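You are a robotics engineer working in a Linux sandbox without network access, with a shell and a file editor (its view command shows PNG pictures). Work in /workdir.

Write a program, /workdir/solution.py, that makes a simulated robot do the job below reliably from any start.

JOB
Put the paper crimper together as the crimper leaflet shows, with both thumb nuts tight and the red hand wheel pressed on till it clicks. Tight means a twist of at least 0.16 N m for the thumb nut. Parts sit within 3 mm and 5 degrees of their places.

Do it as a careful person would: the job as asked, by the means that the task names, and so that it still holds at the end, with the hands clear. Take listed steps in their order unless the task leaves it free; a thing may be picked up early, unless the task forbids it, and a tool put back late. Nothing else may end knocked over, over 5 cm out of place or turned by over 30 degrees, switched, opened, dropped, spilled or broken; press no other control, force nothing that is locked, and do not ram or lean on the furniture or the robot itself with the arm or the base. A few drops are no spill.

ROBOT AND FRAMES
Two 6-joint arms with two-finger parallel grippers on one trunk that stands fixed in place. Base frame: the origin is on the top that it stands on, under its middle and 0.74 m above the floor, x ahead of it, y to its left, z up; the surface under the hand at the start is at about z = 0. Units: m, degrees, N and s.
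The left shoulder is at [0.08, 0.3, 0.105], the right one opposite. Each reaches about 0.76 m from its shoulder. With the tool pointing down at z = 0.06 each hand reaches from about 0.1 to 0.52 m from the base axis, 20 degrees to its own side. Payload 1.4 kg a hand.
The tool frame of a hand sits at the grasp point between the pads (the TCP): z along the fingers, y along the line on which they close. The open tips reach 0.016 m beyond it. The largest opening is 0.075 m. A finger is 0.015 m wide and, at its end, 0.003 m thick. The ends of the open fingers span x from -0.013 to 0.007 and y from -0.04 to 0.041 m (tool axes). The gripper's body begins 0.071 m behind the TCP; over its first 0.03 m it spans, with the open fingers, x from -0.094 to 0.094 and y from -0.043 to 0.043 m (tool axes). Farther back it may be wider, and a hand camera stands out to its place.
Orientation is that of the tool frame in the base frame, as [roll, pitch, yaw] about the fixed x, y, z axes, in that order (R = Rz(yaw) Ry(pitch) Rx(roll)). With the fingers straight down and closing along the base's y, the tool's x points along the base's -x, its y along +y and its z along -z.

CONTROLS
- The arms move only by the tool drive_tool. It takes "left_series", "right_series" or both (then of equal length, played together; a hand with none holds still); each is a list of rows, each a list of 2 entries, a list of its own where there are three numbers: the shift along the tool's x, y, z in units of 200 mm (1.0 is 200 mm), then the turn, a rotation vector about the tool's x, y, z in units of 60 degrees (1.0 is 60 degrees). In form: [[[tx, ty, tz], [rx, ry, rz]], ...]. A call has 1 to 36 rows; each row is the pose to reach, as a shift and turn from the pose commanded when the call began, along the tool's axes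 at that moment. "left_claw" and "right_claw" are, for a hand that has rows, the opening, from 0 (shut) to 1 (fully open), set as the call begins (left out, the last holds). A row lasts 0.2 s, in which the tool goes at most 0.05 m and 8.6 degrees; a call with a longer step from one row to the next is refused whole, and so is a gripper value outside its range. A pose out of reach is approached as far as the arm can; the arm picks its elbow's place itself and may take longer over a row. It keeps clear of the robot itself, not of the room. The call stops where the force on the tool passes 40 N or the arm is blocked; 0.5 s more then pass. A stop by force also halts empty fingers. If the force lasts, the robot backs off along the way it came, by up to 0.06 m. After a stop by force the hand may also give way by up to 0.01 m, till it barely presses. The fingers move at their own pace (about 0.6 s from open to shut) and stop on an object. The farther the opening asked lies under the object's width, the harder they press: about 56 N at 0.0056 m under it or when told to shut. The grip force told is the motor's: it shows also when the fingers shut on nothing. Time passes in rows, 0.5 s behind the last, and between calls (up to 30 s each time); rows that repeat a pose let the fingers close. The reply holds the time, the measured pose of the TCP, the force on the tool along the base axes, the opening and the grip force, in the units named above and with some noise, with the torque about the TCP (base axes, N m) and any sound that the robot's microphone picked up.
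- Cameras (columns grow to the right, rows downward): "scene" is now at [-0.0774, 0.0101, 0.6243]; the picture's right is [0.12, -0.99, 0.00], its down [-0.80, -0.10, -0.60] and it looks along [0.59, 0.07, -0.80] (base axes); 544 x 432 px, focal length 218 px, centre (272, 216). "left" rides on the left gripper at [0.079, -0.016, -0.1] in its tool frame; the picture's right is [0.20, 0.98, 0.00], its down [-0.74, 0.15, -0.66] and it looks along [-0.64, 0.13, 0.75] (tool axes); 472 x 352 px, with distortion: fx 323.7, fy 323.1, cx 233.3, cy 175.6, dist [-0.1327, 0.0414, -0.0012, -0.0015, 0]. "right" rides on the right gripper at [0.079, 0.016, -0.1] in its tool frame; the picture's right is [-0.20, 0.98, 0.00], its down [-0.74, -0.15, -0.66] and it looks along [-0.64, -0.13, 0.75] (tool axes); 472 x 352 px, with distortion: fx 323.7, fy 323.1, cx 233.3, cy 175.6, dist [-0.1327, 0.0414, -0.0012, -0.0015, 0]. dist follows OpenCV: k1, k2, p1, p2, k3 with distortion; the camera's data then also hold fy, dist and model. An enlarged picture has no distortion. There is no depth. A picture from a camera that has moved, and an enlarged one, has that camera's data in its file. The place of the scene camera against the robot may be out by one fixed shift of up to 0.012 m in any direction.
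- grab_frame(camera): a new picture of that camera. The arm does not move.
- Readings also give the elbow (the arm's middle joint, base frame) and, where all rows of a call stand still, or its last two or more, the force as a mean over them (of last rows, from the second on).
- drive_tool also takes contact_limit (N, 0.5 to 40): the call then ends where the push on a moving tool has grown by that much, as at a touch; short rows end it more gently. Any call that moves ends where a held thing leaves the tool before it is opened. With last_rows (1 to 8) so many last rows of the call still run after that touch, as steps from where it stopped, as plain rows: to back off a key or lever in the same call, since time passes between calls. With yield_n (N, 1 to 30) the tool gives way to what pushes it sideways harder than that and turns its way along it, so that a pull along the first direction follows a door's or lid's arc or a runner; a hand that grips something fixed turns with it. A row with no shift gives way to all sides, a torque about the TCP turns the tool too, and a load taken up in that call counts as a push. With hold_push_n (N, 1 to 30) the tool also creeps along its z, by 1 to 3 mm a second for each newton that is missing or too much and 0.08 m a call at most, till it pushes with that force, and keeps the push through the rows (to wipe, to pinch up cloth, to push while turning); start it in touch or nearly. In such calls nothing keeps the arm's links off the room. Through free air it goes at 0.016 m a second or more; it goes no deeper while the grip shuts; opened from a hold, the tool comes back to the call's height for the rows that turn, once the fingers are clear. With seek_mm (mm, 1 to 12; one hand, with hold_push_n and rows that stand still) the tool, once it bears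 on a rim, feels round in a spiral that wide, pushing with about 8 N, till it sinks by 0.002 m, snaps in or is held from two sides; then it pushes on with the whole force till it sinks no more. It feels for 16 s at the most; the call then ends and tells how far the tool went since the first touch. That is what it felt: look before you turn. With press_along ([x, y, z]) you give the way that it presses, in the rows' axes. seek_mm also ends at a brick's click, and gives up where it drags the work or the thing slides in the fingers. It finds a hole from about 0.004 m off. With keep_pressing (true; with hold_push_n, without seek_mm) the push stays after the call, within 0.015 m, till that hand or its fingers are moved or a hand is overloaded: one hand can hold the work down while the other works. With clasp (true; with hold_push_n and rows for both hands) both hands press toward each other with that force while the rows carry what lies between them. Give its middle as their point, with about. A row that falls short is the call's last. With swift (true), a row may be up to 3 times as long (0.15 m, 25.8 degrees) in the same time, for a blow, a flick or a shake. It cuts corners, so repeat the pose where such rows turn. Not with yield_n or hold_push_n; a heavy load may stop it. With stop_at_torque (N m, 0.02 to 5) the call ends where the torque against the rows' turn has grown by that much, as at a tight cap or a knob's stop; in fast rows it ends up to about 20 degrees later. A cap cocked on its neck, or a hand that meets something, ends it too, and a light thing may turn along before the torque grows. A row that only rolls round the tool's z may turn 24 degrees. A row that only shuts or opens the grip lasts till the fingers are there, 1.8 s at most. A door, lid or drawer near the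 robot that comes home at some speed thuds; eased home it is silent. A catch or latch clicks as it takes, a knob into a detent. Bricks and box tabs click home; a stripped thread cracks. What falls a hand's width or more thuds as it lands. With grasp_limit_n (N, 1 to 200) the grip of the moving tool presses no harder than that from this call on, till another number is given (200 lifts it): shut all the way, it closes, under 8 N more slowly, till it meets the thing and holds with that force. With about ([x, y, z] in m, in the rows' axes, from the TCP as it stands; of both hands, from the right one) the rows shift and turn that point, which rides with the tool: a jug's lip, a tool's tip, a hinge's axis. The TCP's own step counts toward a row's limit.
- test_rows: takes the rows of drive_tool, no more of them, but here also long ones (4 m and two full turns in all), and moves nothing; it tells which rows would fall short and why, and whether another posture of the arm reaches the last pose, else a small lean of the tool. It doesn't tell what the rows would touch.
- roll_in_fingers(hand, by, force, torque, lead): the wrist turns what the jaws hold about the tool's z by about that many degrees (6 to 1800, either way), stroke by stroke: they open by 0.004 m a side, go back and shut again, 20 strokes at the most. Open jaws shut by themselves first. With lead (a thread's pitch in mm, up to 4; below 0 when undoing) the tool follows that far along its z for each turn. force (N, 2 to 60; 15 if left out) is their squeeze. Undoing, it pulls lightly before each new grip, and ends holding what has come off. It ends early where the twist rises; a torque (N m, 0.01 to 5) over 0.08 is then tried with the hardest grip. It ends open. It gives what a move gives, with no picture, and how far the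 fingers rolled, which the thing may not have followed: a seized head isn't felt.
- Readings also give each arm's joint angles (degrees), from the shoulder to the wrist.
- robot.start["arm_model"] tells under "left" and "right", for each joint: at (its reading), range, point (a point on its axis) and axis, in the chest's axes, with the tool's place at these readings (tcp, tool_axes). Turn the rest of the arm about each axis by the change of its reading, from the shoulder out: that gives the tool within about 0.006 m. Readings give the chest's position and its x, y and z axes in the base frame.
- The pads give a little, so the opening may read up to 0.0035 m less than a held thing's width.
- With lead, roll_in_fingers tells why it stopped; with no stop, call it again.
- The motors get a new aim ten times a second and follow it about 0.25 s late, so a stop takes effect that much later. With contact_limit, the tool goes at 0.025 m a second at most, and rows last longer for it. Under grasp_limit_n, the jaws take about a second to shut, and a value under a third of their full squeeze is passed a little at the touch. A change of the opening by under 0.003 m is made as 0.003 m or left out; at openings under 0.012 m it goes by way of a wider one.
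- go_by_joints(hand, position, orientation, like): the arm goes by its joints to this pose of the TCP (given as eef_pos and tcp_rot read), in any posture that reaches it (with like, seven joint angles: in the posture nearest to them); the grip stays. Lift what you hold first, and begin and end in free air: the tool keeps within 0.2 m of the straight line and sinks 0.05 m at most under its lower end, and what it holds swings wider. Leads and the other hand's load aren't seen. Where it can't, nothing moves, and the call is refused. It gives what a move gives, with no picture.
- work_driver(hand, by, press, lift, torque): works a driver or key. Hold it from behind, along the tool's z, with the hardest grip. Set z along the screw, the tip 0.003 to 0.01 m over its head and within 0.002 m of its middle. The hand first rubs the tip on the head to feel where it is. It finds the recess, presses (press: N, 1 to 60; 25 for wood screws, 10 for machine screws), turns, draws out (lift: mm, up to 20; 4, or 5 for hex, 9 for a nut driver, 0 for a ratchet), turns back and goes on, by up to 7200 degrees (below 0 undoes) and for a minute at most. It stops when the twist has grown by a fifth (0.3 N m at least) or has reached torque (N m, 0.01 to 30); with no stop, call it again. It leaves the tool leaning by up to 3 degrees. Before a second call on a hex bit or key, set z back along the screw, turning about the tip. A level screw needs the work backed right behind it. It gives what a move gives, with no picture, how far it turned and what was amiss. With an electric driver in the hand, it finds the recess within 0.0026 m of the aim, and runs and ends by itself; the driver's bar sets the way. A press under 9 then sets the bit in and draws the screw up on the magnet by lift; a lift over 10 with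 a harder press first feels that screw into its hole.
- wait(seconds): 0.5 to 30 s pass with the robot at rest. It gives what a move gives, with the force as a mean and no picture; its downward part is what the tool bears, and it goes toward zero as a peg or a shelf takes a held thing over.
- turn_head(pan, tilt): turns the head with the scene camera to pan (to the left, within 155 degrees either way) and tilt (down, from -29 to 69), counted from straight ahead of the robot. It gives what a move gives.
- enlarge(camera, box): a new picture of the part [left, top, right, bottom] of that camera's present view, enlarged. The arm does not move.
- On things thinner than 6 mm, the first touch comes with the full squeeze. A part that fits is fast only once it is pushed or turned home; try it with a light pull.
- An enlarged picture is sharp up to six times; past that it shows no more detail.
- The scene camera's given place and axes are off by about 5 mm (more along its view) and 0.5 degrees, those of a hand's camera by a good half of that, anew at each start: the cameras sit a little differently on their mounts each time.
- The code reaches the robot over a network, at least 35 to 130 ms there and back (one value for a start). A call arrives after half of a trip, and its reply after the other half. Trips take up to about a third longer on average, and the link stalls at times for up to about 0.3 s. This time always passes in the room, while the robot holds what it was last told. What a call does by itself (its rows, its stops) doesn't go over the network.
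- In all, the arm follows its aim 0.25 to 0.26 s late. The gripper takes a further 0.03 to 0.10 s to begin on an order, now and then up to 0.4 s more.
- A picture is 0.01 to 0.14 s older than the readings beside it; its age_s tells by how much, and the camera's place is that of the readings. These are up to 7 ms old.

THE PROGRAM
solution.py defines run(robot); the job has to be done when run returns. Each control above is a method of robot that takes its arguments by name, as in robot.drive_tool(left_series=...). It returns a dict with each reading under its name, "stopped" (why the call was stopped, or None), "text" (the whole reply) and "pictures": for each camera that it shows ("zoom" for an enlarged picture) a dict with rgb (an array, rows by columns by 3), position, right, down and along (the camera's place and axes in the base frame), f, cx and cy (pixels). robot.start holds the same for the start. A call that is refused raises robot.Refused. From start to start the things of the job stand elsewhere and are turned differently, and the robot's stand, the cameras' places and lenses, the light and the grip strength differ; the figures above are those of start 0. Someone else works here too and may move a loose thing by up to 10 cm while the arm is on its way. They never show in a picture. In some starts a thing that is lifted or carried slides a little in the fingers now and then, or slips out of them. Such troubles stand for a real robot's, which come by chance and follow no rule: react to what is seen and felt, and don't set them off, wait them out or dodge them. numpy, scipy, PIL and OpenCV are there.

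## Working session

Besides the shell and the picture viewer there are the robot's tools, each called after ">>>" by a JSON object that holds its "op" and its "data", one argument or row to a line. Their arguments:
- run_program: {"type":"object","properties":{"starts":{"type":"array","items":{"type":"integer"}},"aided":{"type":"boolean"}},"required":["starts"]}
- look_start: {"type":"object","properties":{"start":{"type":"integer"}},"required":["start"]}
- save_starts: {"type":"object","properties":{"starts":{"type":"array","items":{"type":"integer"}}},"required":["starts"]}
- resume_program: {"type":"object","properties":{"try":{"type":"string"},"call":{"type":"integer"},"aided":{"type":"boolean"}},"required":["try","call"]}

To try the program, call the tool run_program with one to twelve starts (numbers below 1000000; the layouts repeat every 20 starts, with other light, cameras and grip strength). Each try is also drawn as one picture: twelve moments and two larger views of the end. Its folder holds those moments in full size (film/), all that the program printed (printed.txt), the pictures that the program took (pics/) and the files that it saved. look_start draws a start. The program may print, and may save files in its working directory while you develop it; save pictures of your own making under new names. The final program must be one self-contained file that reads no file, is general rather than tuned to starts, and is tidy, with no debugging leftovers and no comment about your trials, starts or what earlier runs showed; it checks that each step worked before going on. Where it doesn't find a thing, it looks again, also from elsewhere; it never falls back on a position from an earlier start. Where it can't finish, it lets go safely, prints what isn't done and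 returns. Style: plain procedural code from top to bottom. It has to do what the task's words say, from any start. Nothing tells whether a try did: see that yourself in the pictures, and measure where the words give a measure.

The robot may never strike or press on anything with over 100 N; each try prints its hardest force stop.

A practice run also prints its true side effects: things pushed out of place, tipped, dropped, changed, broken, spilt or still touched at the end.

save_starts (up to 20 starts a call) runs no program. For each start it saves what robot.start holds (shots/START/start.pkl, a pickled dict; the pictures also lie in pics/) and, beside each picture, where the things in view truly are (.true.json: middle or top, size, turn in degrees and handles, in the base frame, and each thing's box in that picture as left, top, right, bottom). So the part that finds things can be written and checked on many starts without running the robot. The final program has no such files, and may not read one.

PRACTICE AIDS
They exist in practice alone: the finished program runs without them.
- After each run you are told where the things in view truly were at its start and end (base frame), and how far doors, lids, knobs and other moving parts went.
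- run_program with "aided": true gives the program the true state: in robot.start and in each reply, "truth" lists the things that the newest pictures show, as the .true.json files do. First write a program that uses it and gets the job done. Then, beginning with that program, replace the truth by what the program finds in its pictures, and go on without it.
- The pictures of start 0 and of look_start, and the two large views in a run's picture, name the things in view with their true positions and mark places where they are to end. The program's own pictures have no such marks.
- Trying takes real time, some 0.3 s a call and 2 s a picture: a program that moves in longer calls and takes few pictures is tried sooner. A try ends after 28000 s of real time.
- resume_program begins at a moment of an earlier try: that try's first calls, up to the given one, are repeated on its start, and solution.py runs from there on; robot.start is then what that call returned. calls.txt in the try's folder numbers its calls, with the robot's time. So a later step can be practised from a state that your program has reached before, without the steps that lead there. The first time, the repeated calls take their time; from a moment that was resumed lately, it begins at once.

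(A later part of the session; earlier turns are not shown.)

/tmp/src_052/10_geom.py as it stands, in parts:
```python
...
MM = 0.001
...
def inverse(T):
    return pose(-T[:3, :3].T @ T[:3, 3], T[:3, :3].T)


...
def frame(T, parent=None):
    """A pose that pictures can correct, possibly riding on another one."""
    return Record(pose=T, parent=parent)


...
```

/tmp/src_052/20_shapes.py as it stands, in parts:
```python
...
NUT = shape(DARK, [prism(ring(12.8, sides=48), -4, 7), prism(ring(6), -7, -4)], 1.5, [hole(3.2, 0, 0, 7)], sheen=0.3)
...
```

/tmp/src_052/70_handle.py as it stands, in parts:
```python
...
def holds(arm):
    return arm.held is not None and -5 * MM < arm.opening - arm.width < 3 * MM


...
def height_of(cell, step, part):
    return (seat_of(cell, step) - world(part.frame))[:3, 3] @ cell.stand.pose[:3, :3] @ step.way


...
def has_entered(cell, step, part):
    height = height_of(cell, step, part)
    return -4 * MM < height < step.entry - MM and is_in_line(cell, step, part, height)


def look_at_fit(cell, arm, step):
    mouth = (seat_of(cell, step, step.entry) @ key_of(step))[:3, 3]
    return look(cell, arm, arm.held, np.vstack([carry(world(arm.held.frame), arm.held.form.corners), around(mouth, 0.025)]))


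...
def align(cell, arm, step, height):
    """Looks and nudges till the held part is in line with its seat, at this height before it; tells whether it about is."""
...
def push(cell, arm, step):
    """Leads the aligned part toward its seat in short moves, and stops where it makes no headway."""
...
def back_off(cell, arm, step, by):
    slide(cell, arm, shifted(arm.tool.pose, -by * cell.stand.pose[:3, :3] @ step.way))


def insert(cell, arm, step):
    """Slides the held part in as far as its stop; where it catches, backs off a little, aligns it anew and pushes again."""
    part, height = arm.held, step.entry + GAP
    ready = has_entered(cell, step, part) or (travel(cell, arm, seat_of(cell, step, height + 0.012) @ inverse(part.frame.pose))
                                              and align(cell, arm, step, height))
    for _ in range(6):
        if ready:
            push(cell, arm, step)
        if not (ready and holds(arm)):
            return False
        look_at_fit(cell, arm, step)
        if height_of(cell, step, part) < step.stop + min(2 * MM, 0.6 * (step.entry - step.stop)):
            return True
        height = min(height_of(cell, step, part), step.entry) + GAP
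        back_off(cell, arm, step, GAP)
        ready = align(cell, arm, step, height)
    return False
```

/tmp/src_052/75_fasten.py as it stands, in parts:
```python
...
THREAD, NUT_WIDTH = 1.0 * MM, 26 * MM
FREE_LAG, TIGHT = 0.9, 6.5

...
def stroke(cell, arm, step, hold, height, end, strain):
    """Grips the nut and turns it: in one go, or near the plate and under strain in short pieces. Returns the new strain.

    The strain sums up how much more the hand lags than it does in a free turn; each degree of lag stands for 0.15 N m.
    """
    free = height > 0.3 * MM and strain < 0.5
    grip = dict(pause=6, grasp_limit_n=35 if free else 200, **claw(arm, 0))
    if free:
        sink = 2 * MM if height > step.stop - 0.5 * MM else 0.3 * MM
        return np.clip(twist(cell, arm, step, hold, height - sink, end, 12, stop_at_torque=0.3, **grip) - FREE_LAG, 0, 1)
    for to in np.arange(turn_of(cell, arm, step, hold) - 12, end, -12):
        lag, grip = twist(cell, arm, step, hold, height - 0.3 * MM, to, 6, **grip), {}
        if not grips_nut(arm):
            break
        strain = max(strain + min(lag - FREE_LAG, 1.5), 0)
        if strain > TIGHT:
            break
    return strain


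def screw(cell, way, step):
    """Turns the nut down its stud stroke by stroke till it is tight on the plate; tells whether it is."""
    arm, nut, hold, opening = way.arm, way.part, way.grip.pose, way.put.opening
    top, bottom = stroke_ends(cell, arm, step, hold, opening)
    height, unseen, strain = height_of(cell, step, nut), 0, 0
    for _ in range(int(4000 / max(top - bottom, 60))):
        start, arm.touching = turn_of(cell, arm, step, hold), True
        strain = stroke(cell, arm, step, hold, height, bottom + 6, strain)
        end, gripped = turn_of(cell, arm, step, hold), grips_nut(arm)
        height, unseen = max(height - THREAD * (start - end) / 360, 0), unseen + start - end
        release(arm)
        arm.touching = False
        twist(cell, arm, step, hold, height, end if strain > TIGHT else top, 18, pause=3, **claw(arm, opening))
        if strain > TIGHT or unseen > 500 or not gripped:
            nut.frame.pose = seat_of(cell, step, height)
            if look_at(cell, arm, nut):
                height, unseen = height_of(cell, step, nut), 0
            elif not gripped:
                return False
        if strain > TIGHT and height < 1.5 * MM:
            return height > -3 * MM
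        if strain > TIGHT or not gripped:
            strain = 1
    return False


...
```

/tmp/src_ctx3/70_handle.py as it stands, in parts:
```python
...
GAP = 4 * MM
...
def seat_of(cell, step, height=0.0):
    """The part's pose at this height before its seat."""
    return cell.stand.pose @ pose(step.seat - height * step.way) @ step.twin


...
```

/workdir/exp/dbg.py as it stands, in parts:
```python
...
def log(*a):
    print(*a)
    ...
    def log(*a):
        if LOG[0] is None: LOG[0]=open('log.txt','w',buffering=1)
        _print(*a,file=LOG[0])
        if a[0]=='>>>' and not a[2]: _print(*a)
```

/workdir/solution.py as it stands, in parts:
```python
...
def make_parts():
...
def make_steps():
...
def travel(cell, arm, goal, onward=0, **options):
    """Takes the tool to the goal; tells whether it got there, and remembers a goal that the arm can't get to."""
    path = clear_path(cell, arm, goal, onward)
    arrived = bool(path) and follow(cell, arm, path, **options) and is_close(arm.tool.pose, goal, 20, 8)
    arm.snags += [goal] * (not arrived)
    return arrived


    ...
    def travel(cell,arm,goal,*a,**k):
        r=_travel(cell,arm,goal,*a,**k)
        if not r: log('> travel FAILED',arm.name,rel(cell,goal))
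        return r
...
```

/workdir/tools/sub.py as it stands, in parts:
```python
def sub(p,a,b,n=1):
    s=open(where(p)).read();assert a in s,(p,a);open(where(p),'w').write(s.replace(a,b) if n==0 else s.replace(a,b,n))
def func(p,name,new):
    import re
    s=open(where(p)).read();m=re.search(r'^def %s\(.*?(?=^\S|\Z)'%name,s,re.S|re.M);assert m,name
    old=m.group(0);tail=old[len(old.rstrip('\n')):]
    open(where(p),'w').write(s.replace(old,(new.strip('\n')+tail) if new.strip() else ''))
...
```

```bash
cd /workdir; python - <<'E'
import glob,re
for f in sorted(glob.glob('runs/04[28]*/log.txt')+glob.glob('runs/053*/log.txt')):
    seq=[];last=None
    for l in open(f):
        m=re.match(r'> twist c\d+ h(\S+) to (\S+) lag (\S+) (STOP)? ?M\[\S+ \S+ (\S+)\].* w(\S+)',l)
        if m and float(m[6])<30: seq.append((float(m[1]),float(m[3]),bool(m[4]),float(m[5])))
        if l.startswith('> stroke c'): seq.append(None)
        if l.startswith('> screw'):
            s=''
            for x in seq:
                s+='|' if x is None else ('S' if x[2] else '%.0f'%max(0,x[1]*10))+' '
            print(f[5:16],s[-150:],'M',[x[3] for x in seq if x][-1]);seq=[]
E
```

```text
042_start20 9 |0 |2 |7 |4 |5 |6 |1 |7 |5 |9 |5 |5 |4 |7 |9 4 5 6 2 5 4 4 7 8 |10 3 1 5 5 2 4 4 6 6 |10 3 4 9 13 23 32 40 36 16 | M 0.23
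042_start20 4 |0 |4 |3 |4 |1 |4 |3 |3 |6 |4 |4 |8 |S |31 37 35 12 36 | M 0.53
042_start31 6 |4 |1 |1 |1 |4 |3 |1 |1 |5 |3 |2 |8 |13 16 21 26 37 39 | M 0.62
042_start31 5 |2 |1 |S |6 1 2 1 3 5 4 4 5 5 6 1 7 |3 |0 |1 |3 |0 |0 |3 |7 7 4 3 2 3 2 0 0 2 0 0 0 |4 3 5 2 3 3 3 0 1 0 2 0 0 |9 6 9 10 15 20 25 32 41 24 | M 0.33
042_start36 7 |3 |1 |2 |5 |4 |4 |5 |7 |5 |3 |3 |4 |8 5 0 3 3 6 3 7 4 6 5 4 |4 2 4 6 3 2 5 6 9 11 14 24 |29 14 27 34 | M 0.55
042_start36 1 |2 |5 |7 |5 |6 |5 |4 |7 |2 |5 |5 |6 |9 6 3 4 4 2 2 3 2 4 7 7 5 |10 11 7 13 18 20 25 34 40 | M 0.64
042_start37 4 |0 |3 |1 |1 |1 |2 |3 |0 |0 |0 |0 |0 |0 |0 |0 |4 |0 |2 |6 4 4 9 17 26 26 17 34 |27 | M 0.43
042_start37 10 |6 |1 |6 |7 |0 |4 |2 |8 |7 |3 |5 |8 |4 |S |33 39 38 20 | M 0.23
042_start38 6 |3 |2 |2 |3 |5 |4 |1 |6 |5 |5 |3 |3 |5 5 6 7 8 10 23 29 38 42 25 | M 0.3
042_start38 7 |3 |1 |S |5 0 0 5 6 4 3 2 5 4 5 3 0 |2 |3 |4 |3 |4 |2 |7 |1 |6 |9 0 1 5 7 7 5 6 2 4 5 5 3 |10 9 18 24 34 36 18 36 | M 0.52
042_start39 5 |3 |4 |6 |6 |4 |5 |5 |4 |5 |1 |5 |5 |4 |6 |4 |8 0 2 1 1 1 0 3 1 3 |6 5 7 9 15 23 18 27 34 30 | M 0.44
042_start39 4 |4 |3 |1 |5 |4 |6 |3 |5 |4 |5 6 0 3 5 4 4 5 5 5 8 3 5 5 |8 7 3 1 1 2 2 2 8 5 8 6 7 0 |6 2 4 5 7 1 5 5 3 7 5 5 7 6 |7 6 18 25 31 37 23 | M 0.29
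042_start43 9 |4 |4 |6 |5 |3 |8 |5 |6 |6 |4 |5 |4 |10 |8 |5 |3 |3 |6 |5 |6 |21 |14 37 28 23 36 | M 0.59
048_start40 11 |8 |6 |7 |3 |3 |8 |5 |7 |9 |4 |8 |7 |5 |9 |13 6 9 7 4 6 6 7 5 3 |12 5 7 5 7 6 7 9 6 4 |10 4 8 11 17 19 30 42 38 | M 0.6
048_start40 5 |2 |0 |0 |5 |1 |3 |8 |5 |8 |4 |4 |10 |S |22 18 29 36 44 | M 0.65
048_start44 3 |1 |4 |4 |0 |2 |4 |2 |0 |0 |2 |1 |3 |5 3 3 3 0 2 2 0 0 3 0 0 |5 4 1 4 3 2 0 0 0 0 0 0 |6 1 0 3 5 5 8 12 18 28 35 28 |28 | M 0.37
048_start44 6 |1 |3 |6 |5 |2 |8 |5 |4 |5 |3 |3 |3 |4 |9 6 4 4 6 3 5 3 4 9 2 6 |12 14 14 20 30 20 39 | M 0.59
048_start46 1 |0 |0 |3 |4 |4 |2 |4 |S |5 1 1 2 4 0 0 3 3 4 4 4 0 2 |3 |0 |7 |9 9 12 20 27 38 32 13 40 | M 0.59
048_start46 6 |0 |4 |0 |4 |4 |2 |2 |5 |1 |1 |0 |3 |1 |8 2 4 8 3 3 2 1 0 2 4 1 |12 13 18 28 37 21 36 | M 0.47
048_start47 8 |7 |2 |5 |3 |1 |4 |4 |4 |4 |5 |6 |6 |2 |0 |5 |7 |5 |S |30 36 45 58 | M 0.96
048_start47 8 6 3 3 3 3 3 2 1 2 2 0 2 0 |1 |4 |0 |3 |S |5 5 5 3 1 2 3 0 6 1 5 3 3 2 |1 |2 |2 |6 2 0 4 0 0 5 2 2 3 4 3 2 3 |4 0 3 1 0 0 0 4 6 6 8 17 22 28 |33 42 | M 0.68
048_start48 0 |0 |0 |1 |3 |3 |3 |1 |S |3 0 4 3 4 2 1 2 1 0 3 4 |3 |4 |2 |0 |5 1 4 2 1 2 0 1 0 0 0 0 |6 3 1 2 2 4 7 15 22 29 38 39 |27 | M 0.37
048_start48 7 |0 |2 |4 |6 |5 |4 |6 |4 |3 |6 |S |0 1 0 2 4 0 0 1 1 2 0 0 2 3 |1 4 2 4 2 4 4 4 4 4 3 3 4 2 |4 4 6 5 9 15 22 31 39 46 32 | M 0.54
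048_start49 7 |5 |4 |4 |4 |4 |6 |7 |3 |1 |7 |7 |4 |5 |7 |6 2 2 5 5 5 3 5 4 4 |8 5 2 3 5 5 4 2 4 6 |2 3 3 5 8 14 23 30 35 23 |15 | M 0.21
048_start49 4 |5 |3 |4 |8 |5 |4 |5 |3 |6 |6 |10 6 4 3 3 6 5 4 3 5 5 7 3 2 |5 5 0 3 1 5 4 5 2 5 4 6 7 6 |13 12 17 25 13 31 36 34 | M 0.47
048_start50 1 |2 |3 |3 |3 |1 |3 |0 |2 |4 |5 |S |2 1 2 0 1 3 3 2 4 1 2 4 1 4 |11 |14 26 31 39 35 | M 0.61
048_start50 2 |0 |2 |3 |6 |0 |4 |6 |6 |4 |S |1 0 1 5 2 0 2 2 9 5 4 4 3 2 |4 5 0 5 5 0 3 8 4 4 9 2 6 4 |5 5 3 7 8 5 6 4 4 2 7 5 4 5 |6 10 21 27 40 49 35 | M 0.57
053_start41 3 |4 |4 |3 |0 |0 |S |5 5 5 0 2 4 6 4 4 3 2 3 |0 |3 |1 |4 |1 |4 3 2 0 5 0 1 2 1 2 1 0 |8 5 5 5 1 3 1 3 4 3 5 3 |7 3 6 6 7 11 18 30 34 17 35 31 | M 0.51
053_start41 6 |3 |4 |1 |4 |5 |4 |3 |4 |4 |5 |3 |1 |2 |13 |18 28 36 20 24 | M 0.38
053_start42 9 |9 |6 |2 |5 |7 |7 |5 |4 |4 |6 |6 |4 |6 |S |4 3 2 2 4 1 3 5 5 7 7 |8 5 12 16 23 31 42 46 | M 0.81
053_start42 9 |2 |4 |7 |7 |7 |8 |7 |9 |S |3 4 0 2 1 4 5 6 6 5 6 5 5 |9 |7 |4 0 0 2 6 8 7 5 6 9 5 9 4 |8 5 4 5 4 9 6 6 8 9 14 16 20 |26 26 40 | M 0.77
053_start51 2 |1 |3 |4 |2 |3 |1 |1 |2 |0 |1 |1 |10 |16 9 20 28 34 21 27 | M 0.42
053_start51 4 |3 |1 |0 |2 |1 |2 |0 |2 |1 |2 |1 |4 |8 0 5 0 3 2 2 0 0 0 0 0 1 |7 8 10 17 24 32 30 13 32 | M 0.5
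053_start52 8 |5 |4 |5 |S |6 4 6 1 3 0 1 2 0 2 0 1 |0 |3 |4 |5 |4 |4 |5 |4 |9 4 1 0 0 0 0 0 1 2 2 3 |10 2 3 3 7 13 21 26 17 34 29 | M 0.46
053_start52 2 |1 |0 |5 |5 |5 |5 |4 |4 |5 |3 |5 |8 |S |18 22 31 38 32 | M 0.47
053_start54 5 |4 |S |2 0 1 0 2 4 1 0 2 0 0 1 4 0 |0 |0 |S |3 3 1 2 2 1 2 3 2 1 5 4 0 5 |4 |3 |4 |4 |4 |4 |9 3 6 4 9 16 25 33 39 43 | M 0.77
053_start54 S |0 |S |2 0 0 0 0 0 0 4 3 0 4 1 |0 |0 |0 |0 |1 |0 |0 |0 |0 |0 |0 |S |31 34 43 42 | M 0.74
053_start55 8 |5 |4 |2 |3 |0 |5 |6 |5 |5 |5 |3 |0 |4 |6 |4 |3 |2 |4 |2 |S |26 35 21 27 | M 0.32
053_start55 5 |1 |2 |3 |4 |2 |3 |2 |4 |5 |5 |5 |3 |6 |S |12 30 34 28 13 39 | M 0.62
053_start56 4 |0 |4 |2 |0 |2 |1 |0 |1 |3 |3 |2 |0 |2 |10 10 11 19 24 35 34 16 | M 0.17
053_start56 6 |0 |0 |3 |4 |6 |3 |2 |3 |3 |5 |1 |5 |S |27 36 21 17 38 | M 0.6
053_start57 7 |4 |7 |4 |4 |4 |4 |5 |5 |5 |0 |5 |3 |5 |5 |4 |4 |4 |4 |16 |30 39 30 21 41 | M 0.57
053_start57 3 |0 |3 |0 |4 |6 |0 |3 |2 |2 |4 |1 |2 |8 4 1 0 3 5 5 3 4 4 2 3 0 |11 6 6 15 21 33 37 28 18 | M 0.26
053_start58 8 |1 |S |9 2 5 0 1 0 2 3 2 2 3 8 2 |4 |1 |1 |3 |3 |4 |3 |1 |3 |5 1 2 1 1 4 3 3 1 1 4 8 8 |15 18 25 35 44 34 | M 0.52
053_start58 3 |3 |2 |3 |1 |1 |3 |3 |1 |1 |1 |S |6 3 3 1 2 1 0 2 0 0 0 |0 |3 |5 5 1 0 1 3 0 1 0 1 2 |9 3 3 2 2 1 2 0 1 0 5 |18 19 28 30 18 41 | M 0.58
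053_start59 2 |0 |3 |3 |3 |3 |1 |3 |3 |3 |4 |2 |5 |3 |3 |3 |3 |8 7 11 16 23 31 34 17 26 | M 0.4
053_start59 5 |2 |4 |3 |7 |3 |6 |S |6 3 0 4 3 3 3 0 2 3 1 2 0 2 |2 |3 |5 |1 |6 3 1 6 3 6 6 5 5 8 8 3 8 10 |12 17 20 23 32 41 | M 0.64
053_start60 7 |4 |4 |6 |6 |S |9 3 4 5 6 5 4 5 4 3 |6 |5 |3 |3 |3 |9 |5 |5 |1 |7 |6 4 5 4 7 7 9 7 6 8 |9 7 10 16 18 28 36 44 31 | M 0.45
053_start60 6 |1 |0 |0 |6 |S |4 4 3 2 1 1 0 0 0 1 1 0 0 0 |2 |7 |1 |4 |2 |2 |6 4 1 2 2 1 2 2 4 0 0 0 3 0 |0 2 3 4 11 20 16 27 37 34 17 | M 0.25
053_start65 4 |3 |3 |2 |4 |2 |3 |2 |2 |3 |3 |4 |2 |17 |20 26 31 36 21 | M 0.33
053_start65 7 |1 |1 |2 |3 |4 |7 |6 |5 |6 |7 |1 |8 4 7 2 3 4 3 5 5 2 3 5 5 4 |10 11 16 27 35 41 23 | M 0.37
```

```bash
cd /workdir; python - <<'E'
import sys; sys.path.insert(0,'tools')
from sub import sub,func
sub('src/75_fasten.py','FREE_LAG, TIGHT = 0.9, 6.5','FREE_LAG, TIGHT = 0.9, 4')
sub('src/75_fasten.py','min(lag - FREE_LAG, 1.5)','min(lag - FREE_LAG, 2)')
sub('src/75_fasten.py','if strain > TIGHT and height < 1.5 * MM:','if strain > TIGHT and height < 2.5 * MM:')
func('src/70_handle.py','insert','''def insert(cell, arm, step):
    """Slides the held part in as far as its stop; where it catches, backs off a little, aligns it anew and pushes again.

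    A nut that won't come back with that light pull has taken the thread.
    """
    part, hover = arm.held, step.entry + GAP
    ready = has_entered(cell, step, part) or (travel(cell, arm, seat_of(cell, step, hover + 0.012) @ inverse(part.frame.pose))
                                              and align(cell, arm, step, hover))
    for _ in range(6):
        if ready:
            push(cell, arm, step)
        if not (ready and holds(arm)):
            return False
        look_at_fit(cell, arm, step)
        height = height_of(cell, step, part)
        if height < step.stop + min(2 * MM, 0.6 * (step.entry - step.stop)):
            return True
        back_off(cell, arm, step, GAP)
        if part.form is NUT and height_of(cell, step, part) < min(height, step.entry + 0.5 * MM) + MM:
            return True
        ready = align(cell, arm, step, min(height, step.entry) + GAP)
    return False
''')
E
./mk.sh; python -c "import solution"; awk 'length>130' solution.py; python -m pyflakes solution.py 2>&1 | head; cat src/10_geom.py src/20_shapes.py
```

```text
python3.13: No module named pyflakes
from contextlib import suppress
from itertools import dropwhile, product
from types import SimpleNamespace as Record

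import cv2
import numpy as np
from scipy.spatial import ConvexHull
from scipy.spatial.transform import Rotation

MM = 0.001
DEG = np.pi / 180
X, Y, Z = np.eye(3)


# ---------------------------------------------------------------- poses, as 4 x 4 matrices

def pose(place=(0, 0, 0), axes=np.eye(3)):
    T = np.eye(4)
    T[:3, :3], T[:3, 3] = axes, place
    return T


def unit(v):
    return np.asarray(v, float) / np.maximum(np.linalg.norm(v, axis=-1, keepdims=True), 1e-12)


def spin(vector):
    return cv2.Rodrigues(np.asarray(vector, float))[0]


def turn(axis, degrees):
    return spin(degrees * DEG * unit(axis))


def rotvec(axes):
    return Rotation.from_matrix(axes).as_rotvec()


def angle(a, b):
    return np.arccos(np.clip(unit(a) @ unit(b), -1, 1)) / DEG


def inverse(T):
    return pose(-T[:3, :3].T @ T[:3, 3], T[:3, :3].T)


def carry(T, points):
    return np.asarray(points) @ T[:3, :3].T + T[:3, 3]


def shifted(T, by):
    return pose(T[:3, 3] + by, T[:3, :3])


def gap(A, B):
    """Shift and turn, along the outer frame's axes, that lead from pose A to pose B."""
    return np.r_[B[:3, 3] - A[:3, 3], rotvec(B[:3, :3] @ A[:3, :3].T)]


def is_close(A, B, shift, tilt):
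    """Whether two poses are within so many mm and degrees of each other."""
    step = gap(A, B)
    return np.linalg.norm(step[:3]) < shift * MM and np.linalg.norm(step[3:]) < tilt * DEG


def stepped(T, step):
    return pose(T[:3, 3] + step[:3], spin(step[3:]) @ T[:3, :3])


def own_gap(A, B):
    """The same, along A's own axes."""
    return gap(np.eye(4), inverse(A) @ B)


def own_step(T, step):
    return T @ pose(step[:3], spin(step[3:]))


def plane_grid(xs, ys, z):
    return np.stack(np.meshgrid(xs, ys, z, indexing="ij"), -1)[:, :, 0]


def on_ray(eye, point, height):
    return eye + (point - eye) * (height - eye[2]) / (point[..., 2:] - eye[2])


def frame(T, parent=None):
    """A pose that pictures can correct, possibly riding on another one."""
    return Record(pose=T, parent=parent)


def world(node):
    return node.pose if node.parent is None else world(node.parent) @ node.pose


def rides_on(node, other):
    return node is not None and (node is other or rides_on(node.parent, other))


# ---------------------------------------------------------------- shapes made of convex solids (sizes in mm)

TEAL, GREEN, WARM, PALE, BRASS, RED, DARK = range(7)


def ring(radius, x=0.0, y=0.0, sides=32):
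    a = np.arange(sides) * 2 * np.pi / sides
    return np.c_[x + radius * np.cos(a), y + radius * np.sin(a)]


def prism(outline, low, high):
    return np.array([[x, y, z] for z in (low, high) for x, y in outline]) * MM


def box(x0, x1, y0, y1, low, high):
    return prism([(x0, y0), (x1, y0), (x1, y1), (x0, y1)], low, high)


def axle(radius, y0, y1):
    return prism(ring(radius), y0, y1)[:, [0, 2, 1]]


def hole(radius, x, y, z):
    """Edge points of a hole's rim in a level face at height z, which looks away from z = 0."""
    out = np.c_[ring(1, sides=24), np.zeros(24)]
    normal = np.sign(z) * Z - 0.02 * out
    return np.c_[(np.array([x, y, z]) + radius * out) * MM, np.cross(Z, out), normal, normal, -out]


def lobed(y):
    """Edge points of the hand wheel's wavy rim at y."""
    a = np.arange(128) * 2 * np.pi / 128
    places = (19.5 - 0.8 * np.cos(16 * a))[:, None] * np.c_[np.cos(a), 0 * a, np.sin(a)] + y * Y
    along = unit(np.roll(places, -1, 0) - np.roll(places, 1, 0))
    face, side = np.tile(np.sign(y) * Y, (128, 1)), np.cross(Y, along)
    return np.c_[places * MM, along, face, side, unit(face + side)]


def edges_of(corners, spacing):
    """Points on a solid's edges: place, direction, the two faces' normals and the way out."""
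    hull, rows = ConvexHull(corners), []
    for i, (face, others) in enumerate(zip(hull.simplices, hull.neighbors)):
        for k, j in enumerate(others):
            n1, n2 = hull.equations[i, :3], hull.equations[j, :3]
            if j > i and n1 @ n2 < 0.9999:
                a, b = corners[np.delete(face, k)]
                count = max(1, int(np.linalg.norm(b - a) / spacing))
                places = a + np.outer(np.arange(count) + 0.5, b - a) / count
                rows.append(np.c_[places, np.tile(np.r_[unit(b - a), n1, n2, unit(n1 + n2)], (count, 1))])
    return np.vstack(rows)


def shape(tint, solids, spacing, holes=(), sheen=0.0, graze=0.0):
    """The solids' planes, bounding balls and free edge points.

    Sheen is how readily it mirrors other colours; graze is the sine of the angle below which its faces mirror alone.
    """
    planes = [np.unique(ConvexHull(s).equations.round(8), axis=0) for s in solids]
    edges = list(holes)
    for i, solid in enumerate(solids):
        e = edges_of(solid, spacing * MM)
        for p in planes[:i] + planes[i + 1:]:
            e = e[(e[:, :3] @ p[:, :3].T + p[:, 3]).max(1) > 1e-5]
        edges.append(e)
    balls = [(s.mean(0), np.linalg.norm(s - s.mean(0), axis=1).max()) for s in solids]
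    edges, corners = np.vstack(edges), np.vstack(solids)
    probes = np.vstack([corners, edges[:, :3]])
    probes = probes[np.unique((probes / (3 * MM)).round(), axis=0, return_index=True)[1]]
    return Record(tint=tint, sheen=sheen, graze=graze, planes=planes, balls=balls, edges=edges, corners=corners, probes=probes)


def hidden(points, eye, things):
    """Which of the points the things hide from the eye."""
    out = np.zeros(len(points), bool)
    for form, node in things:
        T = world(node)
        start, rays = carry(inverse(T), eye), (points - eye) @ T[:3, :3]
        ways = unit(rays)
        for p, (middle, radius) in zip(form.planes, form.balls):
            near = ((middle - start) ** 2).sum() - (ways @ (middle - start)) ** 2 < radius ** 2
            if near.any():
                height, rate = p[:, :3] @ start + p[:, 3] + 1e-4, rays[near] @ p[:, :3].T
                t = -height / np.where(np.abs(rate) < 1e-12, 1e-12, rate)
                enter, leave = np.where(rate < 0, t, 0).max(1), np.where(rate >= 0, t, 1).min(1)
                out[near] |= np.maximum(enter, 0) < np.minimum(leave, 1)
    return out


def depth_outside(points, things):
    """How far each point lies outside the nearest solid; below zero inside."""
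    out = np.full(len(points), 1.0)
    for form, node in things:
        local = carry(inverse(world(node)), points)
        for p, (middle, radius) in zip(form.planes, form.balls):
            near = ((local - middle) ** 2).sum(1) < (radius + 0.03) ** 2
            if near.any():
                out[near] = np.minimum(out[near], (local[near] @ p[:, :3].T + p[:, 3]).max(1))
    return out


def distance(movers, things):
    """The least gap between two sets of things."""
    points = [np.vstack([carry(world(node), form.probes) for form, node in group]) for group in (movers, things)]
    return min(depth_outside(points[0], things).min(), depth_outside(points[1], movers).min())


# ---------------------------------------------------------------- the crimper, about the stand's middle on the table

SIDES = (1, -1)
MAT_TOP, POST_TOP, STUD_TOP = 10, 93, 117.7
STAND = shape(TEAL, [box(-40, 40, -85, 85, MAT_TOP, 22)]
              + [box(x0, x1, 55 * s - 7, 55 * s + 7, 22, top) for s in SIDES
                 for x0, x1, top in ((-23, -5.5, POST_TOP), (-5.5, 5.5, 40), (5.5, 23, POST_TOP))], 2.5)
STUDS = shape(WARM, [prism(ring(3, 17 * s, 55 * s, 16), POST_TOP, STUD_TOP) for s in SIDES], 2)
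MAT = shape(GREEN, [box(-93, 156.5, -285, 285, MAT_TOP - 0.5, MAT_TOP)], 8)
RAILS = shape(WARM, [box(-93, 156.5, 273.8 * s, 285 * s, MAT_TOP, 27) for s in SIDES], 10)
PEGS = shape(WARM, [box(x - 7, x + 7, y - 6, y + 6, MAT_TOP, 26.5) for x in (-50, -22) for y in (-146, -212)], 4)
RISERS = shape(WARM, [box(38, 78, y - 5, y + 5, MAT_TOP, 20) for y in (-146, -226)], 4)
CHOCKS = shape(WARM, [box(x + 13 * a - 3, x + 13 * a + 3, y + 36 * b - 4, y + 36 * b + 4, MAT_TOP, 15)
                      for x, y in ((22, 196), (-40, 200)) for a in SIDES for b in SIDES]
               + [box(x - 3, x + 3, 178, 194, MAT_TOP, 16) for x in (83, 115)], 10)
BOARD = shape(WARM, [box(-93, 156.5, -285, 285, 0, MAT_TOP - 0.5)], 100)
TABLE = shape(WARM, [box(-600, 600, -900, 900, -30, 0)], 1000)
LEAFLET = shape(PALE, [np.array([(x, y, z) for x, z in ((170, 0), (310, 265), (370, 0)) for y in (-300, 300)]) * MM], 30)

ROLLER = [axle(14.4, -47, 47), axle(5, 47, 61)]
IDLER = shape(PALE, ROLLER + [axle(5, -61, -47)], 2, sheen=0.4)
DRIVER = shape(PALE, ROLLER + [axle(5, -63, -47), axle(8, -67, -63), axle(3.8, -81, -67)], 2, sheen=0.4)
BLOCK = shape(BRASS, [box(-23, 23, -7, 7, -5, 5), box(-5, 5, -6, 6, -20, -5)], 1.2,
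              [hole(3.5, x, 0, z) for x in (-17, 17) for z in (-5, 5)], sheen=0.2, graze=0.33)
PLATE = shape(PALE, [prism(np.vstack([ring(4, 21 * a, 62 * b, 16) for a in SIDES for b in SIDES]), -3, 3)], 2,
              [hole(3.5, 17 * s, 55 * s, z) for s in SIDES for z in (-3, 3)])
NUT = shape(DARK, [prism(ring(12.8, sides=48), -4, 7), prism(ring(6), -7, -4)], 1.5, [hole(3.2, 0, 0, 7)], sheen=0.3)
WHEEL = shape(RED, [np.vstack([lobed(y)[4::8, :3] for y in (-10, 10)])], 1.5, graze=0.33)
WHEEL.edges = np.vstack([WHEEL.edges[np.abs(WHEEL.edges[:, 4]) > 0.9], lobed(-10), lobed(10)])


# ---------------------------------------------------------------- the hand, about the TCP

def finger(side):
    """One finger beside its pad's plane, from cross sections: z, x of back and front, inner y, outer y of both."""
    cuts = [(16, -5.8, 5.1, 0, 2.9, 2.9), (3.8, -17, 5.3, 0, 5.1, 0.5), (-9.7, -28.3, 5.1, 0.6, 7.3, 1),
            (-55.4, -69.9, 5.7, 3.6, 25.9, 15)]
    layers = [[(front, inner, z), (front, a, z), (back, inner, z), (back, b, z)] for z, back, front, inner, a, b in cuts]
    return shape(DARK, [np.array(low + high) * [1, side, 1] * MM for low, high in zip(layers, layers[1:])], 1.5)


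def knuckle(side):
    wedge = [(x, y * side, z) for x, z in ((6, -55), (-50, -36), (-94, -53), (-94, -80), (6, -80))
             for y in (2, 27 if z < -50 else 14)]
    return shape(DARK, [np.array(wedge) * MM], 8)


FINGERS = [finger(s) for s in SIDES]
KNUCKLES = [knuckle(s) for s in SIDES]
PALMS = {s: shape(DARK, [box(-94, 6, -45, 45, -101, -69), prism(ring(33, -44, 0, 8), -205, -101),
                         prism([(-15, -3 * s - 8), (-15, -3 * s + 8), (66, -16 * s - 8), (66, -16 * s + 8)], -117, -103)], 10)
         for s in SIDES}
LENS = shape(DARK, [box(-14, 14, -14, 14, -26, 1.5)], 8)
MAST = np.vstack([prism(ring(50, -z / 4, sides=16), z, z + 1) for z in (0, 480)])
TRUNK = shape(DARK, [MAST] + [prism(ring(80, 60, 300 * s, 12), 0, 160) for s in SIDES]
              + [box(25, 108, 190 * s, 300 * s, 0, 12) for s in SIDES], 30)
LINK = shape(DARK, [prism(ring(50, sides=8), -45, 305)], 100)
```

```bash
cd /workdir; cat src/40_kin.py src/65_plan.py
```

```text
# ---------------------------------------------------------------- the arms' kinematics (angles in radians)

JOINTS = [0, 1, 3, 4, 5, 6]
LEAST_BEND = 30  # degrees at the elbow; an arm that is all but straight follows poorly


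def chain_of(start, name):
    model, chest = start["arm_model"][name], pose(start["chest position"], np.transpose(start["chest axes"]))
    at, limits, points, axes = (np.array(model[key], float)[JOINTS] for key in ("at", "range", "point", "axis"))
    limits[2, 0] = max(limits[2, 0], LEAST_BEND)
    u, _, v = np.linalg.svd(np.transpose(model["tool_axes"]))
    points, axes = carry(chest, points), unit(axes @ chest[:3, :3].T)
    wrist = points[5] + axes[5] * (axes[5] @ (points[4] - points[5]))
    return Record(at=at * DEG, limits=limits * DEG, points=points, axes=axes, wrist=wrist, tool=chest @ pose(model["tcp"], u @ v))


def forward(chain, q):
    """The tool's pose and the joints' axes and points at these joint angles."""
    T, axes, points = np.eye(4), [], []
    for axis, point, by in zip(chain.axes, chain.points, q - chain.at):
        axes.append(T[:3, :3] @ axis)
        points.append(carry(T, point))
        R = spin(axis * by)
        T = T @ pose(point - R @ point, R)
    return T @ chain.tool, np.array(axes), np.array(points)


def tool_rates(chain, q):
    """Shift and turn of the tool for a unit turn of each joint."""
    T, axes, points = forward(chain, q)
    return np.vstack([np.cross(axes, T[:3, 3] - points).T, axes.T])


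def swing(axis, a, b):
    return np.arctan2(np.linalg.det([axis, a, b]), a @ b - (a @ axis) * (b @ axis))


def joints_for(chain, T):
    """Joint angles that bring the tool to this pose, elbow up, or None where it is too far."""
    (a1, level, _, _, a5, a6), (p1, p2, p3, p4, _, _) = chain.axes, chain.points
    move = T @ inverse(chain.tool)
    q1 = swing(a1, chain.wrist - p1, carry(move, chain.wrist) - p1)
    back = spin(-q1 * a1)
    move = pose(p1 - back @ p1, back) @ move
    R = move[:3, :3]
    pitch = swing(level, np.cross(level, a6), np.cross(level, R @ a6))
    q5 = swing(a5, a6, spin(-pitch * level) @ R @ a6)
    q6 = swing(a6, a5, spin(-q5 * a5) @ spin(-pitch * level) @ R @ a5)
    reach = carry(move, chain.wrist) - spin(pitch * level) @ (chain.wrist - p4) - p2
    upper, fore = p3 - p2, p4 - p3
    bend = (reach @ reach - upper @ upper - fore @ fore) / (2 * np.linalg.norm(upper) * np.linalg.norm(fore))
    if abs(bend) > 1:
        return None
    q3 = np.arccos(bend) - swing(level, upper, fore)
    q2 = swing(level, upper + spin(q3 * level) @ fore, reach)
    middle = chain.limits.mean(1)
    return (chain.at + [q1, q2, q3, pitch - q2 - q3, q5, q6] - middle + np.pi) % (2 * np.pi) - np.pi + middle


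def leeway(chain, q):
    """Degrees to the nearest joint limit."""
    return -90 if q is None else min((q - chain.limits[:, 0]).min(), (chain.limits[:, 1] - q).min()) / DEG


# ---------------------------------------------------------------- planning grips

HOVER, GAP = 40 * MM, 4 * MM
DESCENT = -(HOVER + 8 * MM) * Z


def obstacles(cell, without=None):
    return cell.room + [thing for thing in surroundings(cell) if without is None or thing is not without.thing]


def hand_clearance(arm, T, opening, things):
    """The gap round the fingers, or round the bulky rest of the hand less a margin for its rough shape."""
    hand = hand_at(arm, T, opening)
    return min(distance(hand[:2], things), distance(hand[2:], things) - 4 * MM)


def make_route(poses, pitches, fine, doubt=0):
    """Poses that a part is to pass; fine work needs a good view, and doubt (mm) widens the margins.

    The ways found to hold the part there are remembered.
    """
    return Record(poses=poses, pitches=pitches, fine=fine, doubt=doubt, reached={}, cleared={})


def lift_route(T, doubt=0):
    return make_route([shifted(T, share * HOVER * Z) for share in (0, 0.35, 1)], (-52, 15, 65), False, doubt)


def seat_of(cell, step, height=0.0):
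    """The part's pose at this height before its seat."""
    return cell.stand.pose @ pose(step.seat - height * step.way) @ step.twin


def route_of(cell, step):
    """The part's way to its seat; a nut is also turned there, both ways."""
    poses = [seat_of(cell, step, height) for height in (0, step.entry / 2, step.entry + GAP, step.entry + 0.02)]
    turns = (25, -70) if step.name == "thumb nut" else ()
    return make_route(poses + [poses[0] @ pose(axes=turn(Z, by)) for by in turns], step.pitches, True)


def hold_cost(arm, route, hold, pitch):
    """How awkward it is to follow the route with the tool at this pose on the part.

    A hand that leans far back toward the robot sees little of the stand, and hides it from the scene camera.
    """
    T, slack = route.poses[0] @ hold, 90
    if route.fine and T[0, 2] > 0.72 or any(is_close(T, snag, 60, 14) for snag in arm.snags):
        return np.inf
    for P in route.poses:
        slack = min(slack, leeway(arm.chain, readings_for(arm, P @ hold)))
        if slack < 3 + 2 * max(route.doubt, 0):
            return np.inf
    return ((max(0, 15 - slack) / 6) ** 2 + (T[2, 1] / 0.25) ** 2 + ((pitch - route.pitches[1]) / (18 if route.fine else 33)) ** 2
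            + 4 * np.linalg.norm(T[:3, 3] - arm.chain.points[0]))


def reached(arm, part, grip, route):
    """The part's twins, cheapest first, with which the arm follows the route in this grip."""
    if (arm.name, id(grip)) not in route.reached:
        up = route.poses[0][2] @ part.twins @ grip.pose
        pitches = np.arctan2(-up[:, 0], -up[:, 2]) / DEG
        fitting = (np.abs(up[:, 1]) < 0.7) & (pitches > route.pitches[0] - 1) & (pitches < route.pitches[2] + 1)
        ways = [(hold_cost(arm, route, S @ grip.pose, pitch), S) for S, pitch in zip(part.twins[fitting], pitches[fitting])]
        route.reached[arm.name, id(grip)] = sorted([way for way in ways if way[0] < np.inf], key=lambda way: way[0])
    return route.reached[arm.name, id(grip)]


def is_blind(arm, route, hold, things):
    """Whether something stands between the hand's camera and a lying part."""
    T = route.poses[0]
    return not route.fine and hidden(T[None, :3, 3], (T @ hold @ arm.camera.pose)[:3, 3], things)[0]


def cleared(arm, part, grip, route, things):
    """The first of those twins, with the widest opening, at which the hand touches nothing."""
    ways = (Record(cost=cost + extra + 5 * is_blind(arm, route, S @ grip.pose, things), twin=S, opening=grip.width + spare)
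            for cost, S in reached(arm, part, grip, route) for extra, spare in enumerate((0.016, 0.011, 0.007))
            if all(hand_clearance(arm, T @ S @ grip.pose, grip.width + spare, things) > (1 + route.doubt) * MM
                   for T in route.poses))
    if (arm.name, id(grip)) not in route.cleared:
        route.cleared[arm.name, id(grip)] = next(ways, None)
    return route.cleared[arm.name, id(grip)]


def plan(cell, part, start, goal, odd=False):
    """The best arm and grip to take the part on the start route and lay it down on the goal route, or None."""
    things, options, best = obstacles(cell, part), [], None
    routes = sorted([start, goal], key=lambda route: np.ptp(route.pitches))
    for arm in cell.arms:
        for grip in part.grips + part.odd_grips * odd:
            if all(route.cleared.get((arm.name, id(grip)), True) and reached(arm, part, grip, route) for route in routes):
                options.append((grip.cost + sum(reached(arm, part, grip, route)[0][0] for route in routes), arm, grip))
    for least, arm, grip in sorted(options, key=lambda option: option[0]):
        if best and least >= best.cost:
            break
        take = cleared(arm, part, grip, start, things)
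        put = take and cleared(arm, part, grip, goal, things)
        if put and (not best or grip.cost + take.cost + put.cost < best.cost):
            best = Record(cost=grip.cost + take.cost + put.cost, part=part, arm=arm, grip=grip, take=take, put=put,
                          start=start.poses[0], goal=goal.poses[0])
    return best


def free_spots(cell, part):
    """Open places on the mat or the table that the scene camera sees, the handiest first."""
    things, spots = obstacles(cell, part), []
    disc = np.vstack([prism(ring(radius, sides=24), 13, 13)[:24] for radius in range(0, int(min(part.radius / MM, 28)) + 7, 4)])
    for place in carry(cell.board.pose, plane_grid(np.arange(-170, 131, 20), np.arange(-240, 241, 20), 0).reshape(-1, 3) * MM):
        points = place + disc
        on_mat = depth_outside(points * [1, 1, 0.2], [(BOARD, cell.board)]) < 0
        if on_mat.all() == on_mat.any() and depth_outside(points, things).min() > 0:
            if not hidden(points, cell.eye.pose[:3, 3], things).any():
                room = min(depth_outside(place + (disc - disc.mean(0)) * 2 + 0.03 * Z, things).min(), 0.01)
                cost = 0.2 * (not on_mat.any()) + abs(place[1]) + abs(place[0] - 0.3) - 10 * room
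                spots.append((cost, place + on_mat.any() * MAT_TOP * MM * Z))
    chosen = []
    for _, place in sorted(spots, key=lambda spot: spot[0]):
        if all(np.linalg.norm(place - other) > 0.06 for other in chosen):
            chosen.append(place)
    return chosen[:14]


def stages_of(cell, part, rests):
    """For each free spot, rest and heading, routes to lay the part down by: level, or so little tilted that it rights itself."""
    things, stages = obstacles(cell, part), []
    for place, rest, yaw in product(free_spots(cell, part), rests, range(0, 360, 30)):
        poses = [resting(part, turn(Z, yaw) @ turn(X, tilt) @ rest, place) for tilt in part.tilts]
        if distance([(part.form, frame(shifted(poses[0], 4 * MM * Z)))], things) > 3 * MM:
            stages.append([lift_route(T, 1.5) for T in poses])
    return stages


def first_move(cell, part, start, goal, stages):
    """The first move on the way to the goal by one of each list of stages, or None."""
    if not stages:
        return plan(cell, part, start, goal)
    found = []
    for rank, routes in enumerate(stages[0]):
        way = next(filter(None, (plan(cell, part, start, route) for route in routes)), None)
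        onward = way and first_move(cell, part, routes[0], goal, stages[1:])
        if onward:
            way.cost += onward.cost + 0.01 * rank
            found.append(way)
        if len(found) >= 12 / len(stages) ** 3:
            break
    return min(found, key=lambda way: way.cost, default=None)


def choose(cell, step, parts):
    """The best move for one of these like parts: straight to the seat, or else to a handier pose on the table."""
    step.twin = np.eye(4)
    for part in parts:
        if has_entered(cell, step, part):
            goal = route_of(cell, step)
            part.frame.pose = min((part.frame.pose @ S for S in part.twins), key=lambda T: np.abs(gap(T, goal.poses[0])).sum())
            way = plan(cell, part, goal, goal)
            return way and Record(**dict(vars(way), start=part.frame.pose, direct=True))
    for count in range(3):
        ways = []
        for part in parts:
            stages = [stages_of(cell, part, rests) for rests in (part.rests[1:2], part.rests[:2])[2 - count:]]
            ways.append(first_move(cell, part, lift_route(part.frame.pose), route_of(cell, step), stages))
        if any(ways):
            return Record(**vars(min(filter(None, ways), key=lambda way: way.cost)), direct=count == 0)
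    return None


def clear_away(cell, part):
    """A move by any grip that takes an awkwardly lying part to a free spot, in one of its rests or else tilted as it is.

    If need be, the fingers may brush past what lies next to it.
    """
    stages = stages_of(cell, part, part.rests) + stages_of(cell, part, [part.frame.pose[:3, :3]])
    for doubt in (0, -3, -7):
        start = lift_route(part.frame.pose, doubt)
        way = next(filter(None, (plan(cell, part, start, routes[0], odd=True) for routes in stages)), None)
        if way:
            return Record(**vars(way), direct=False)
    return None


# ---------------------------------------------------------------- travelling

def other_arm(cell, arm):
    return next(other for other in cell.arms if other is not arm)


def way_clearance(cell, arm, path):
    """The gap round the hand and what it holds at each of the readings."""
    things = obstacles(cell, arm.held) + other_arm(cell, arm).things
    for q in path:
        T = true_pose(arm, q)
        load = [(arm.held.form, frame(T @ arm.held.frame.pose))] if arm.held else []
        yield distance(hand_at(arm, T, arm.opening) + load, things)


def arch(arm, q0, q1, height, pace):
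    """Readings from q0 to q1, with the shoulder raised on the way so far as to keep the tool at this height."""
    path, span = [], np.abs(q1 - q0).max() + 1e-9
    for q in between(arm, q0, q1, pace):
        place, share = true_pose(arm, q)[:3, 3], np.abs(q - q0).max() / span
        rise = max(height - place[2], 0) * min(1, 4 * share, 4 * (1 - share))
        path.append(within_limits(arm, q - np.eye(6)[1] * rise / max(np.linalg.norm((place - arm.chain.points[0])[:2]), 0.2)))
    return path


def clear_path(cell, arm, goal, onward):
    """The readings of the lowest way to the goal that keeps clear, up, across and down, or None.

    The arm must also be able to go on from there by the onward shift.
    """
    start, end, last = true_pose(arm, arm.q), readings_for(arm, goal), readings_for(arm, shifted(goal, onward))
    if end is None or last is None:
        return None
    ends = [arm.q, within_limits(arm, end)]
    needed, best = [min(room, 0.015) - 2 * MM for room in way_clearance(cell, arm, ends)], (-0.008, None)
    for height in (0, 0.08, 0.11, 0.14, 0.17, 0.2, 0.24):
        legs = [[readings_for(arm, shifted(T, rise * Z)) for rise in np.arange(height - T[2, 3], 0, -0.015)[::-1]]
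                for T in (start, goal)]
        up, down = ([q] + [within_limits(arm, p) for p in leg if p is not None] for q, leg in zip(ends, legs))
        fine, path = (up[1:] + arch(arm, up[-1], down[-1], height, pace) + down[-2::-1] for pace in (0.015, 0.032))
        places = np.array([true_pose(arm, q)[:3, 3] for q in fine])
        limit = np.minimum(0.015, np.min([n + 0.15 * np.linalg.norm(places - T[:3, 3], axis=1)
                                          for n, T in zip(needed, (start, goal))], axis=0))
        worst = min(room - least for room, least in zip(way_clearance(cell, arm, fine), limit))
        aims = [forward(arm.chain, q)[0] for q in path[::-1 - len(path) // 35][::-1] + [within_limits(arm, last)]]
        if worst > best[0] and in_reach(cell, arm, aims):
            best = (worst, path)
        if best[0] >= 0:
            break
    return best[1]


def travel(cell, arm, goal, onward=0, **options):
    """Takes the tool to the goal; tells whether it got there, and remembers a goal that the arm can't get to."""
    path = clear_path(cell, arm, goal, onward)
    arrived = bool(path) and follow(cell, arm, path, **options) and is_close(arm.tool.pose, goal, 20, 8)
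    arm.snags += [goal] * (not arrived)
    return arrived


def forget_snags(cell):
    for arm in cell.arms:
        arm.snags = []


def park(cell, arm):
    goal = pose((0.28, 0.42 * arm.side, 0.15), hand_axes(25 * arm.side, 15))
    for _ in range(3):
        if is_close(arm.tool.pose, goal, 40, 20) or travel(cell, arm, goal):
            break
        slide(cell, arm, shifted(arm.tool.pose, 0.03 * Z))
```

```bash
cd /workdir; cat > /tmp/mock.py <<'E'
import solution as S, numpy as np
from types import SimpleNamespace as R
for rise in (0.0001,0.003):
    h=[0.0076];log=[]
    step=S.make_steps()[6];part=S.make_parts()[-1];arm=R(held=part)
    S.has_entered=lambda *a:True;S.push=lambda *a:(log.append('push'),h.__setitem__(0,0.0076));S.holds=lambda a:True;S.look_at_fit=lambda *a:True
    S.height_of=lambda *a:h[0];S.back_off=lambda *a:h.__setitem__(0,h[0]+rise);S.align=lambda *a:log.append(round(a[-1],4)) or True
    print(S.insert(None,arm,step),log)
E
PYTHONPATH=. python /tmp/mock.py; grep -n "open(\|pickle\|import " solution.py; md5sum solution.py; rm -rf /tmp/src_054; cp -r src /tmp/src_054; cp solution.py /tmp/solution_054.py
```

```text
1:from contextlib import suppress
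2:from itertools import dropwhile, product
3:from types import SimpleNamespace as Record
5:import cv2
6:import numpy as np
7:from scipy.spatial import ConvexHull
8:from scipy.spatial.transform import Rotation
ed77a6c02dc089308c1c0e1dc51cd477  solution.py
Traceback (most recent call last):
  File "/tmp/mock.py", line 1, in <module>
    import solution as S, numpy as np
  File "/workdir/solution.py", line 5, in <module>
    import cv2
ModuleNotFoundError: No module named 'cv2'
```

```bash
cd /workdir; sed -i '1i import sys; sys.path.insert(0,"/workdir")' /tmp/mock.py; python /tmp/mock.py
```

```text
True ['push']
False ['push', 0.0116, 'push', 0.0116, 'push', 0.0116, 'push', 0.0116, 'push', 0.0116, 'push', 0.0116]
```

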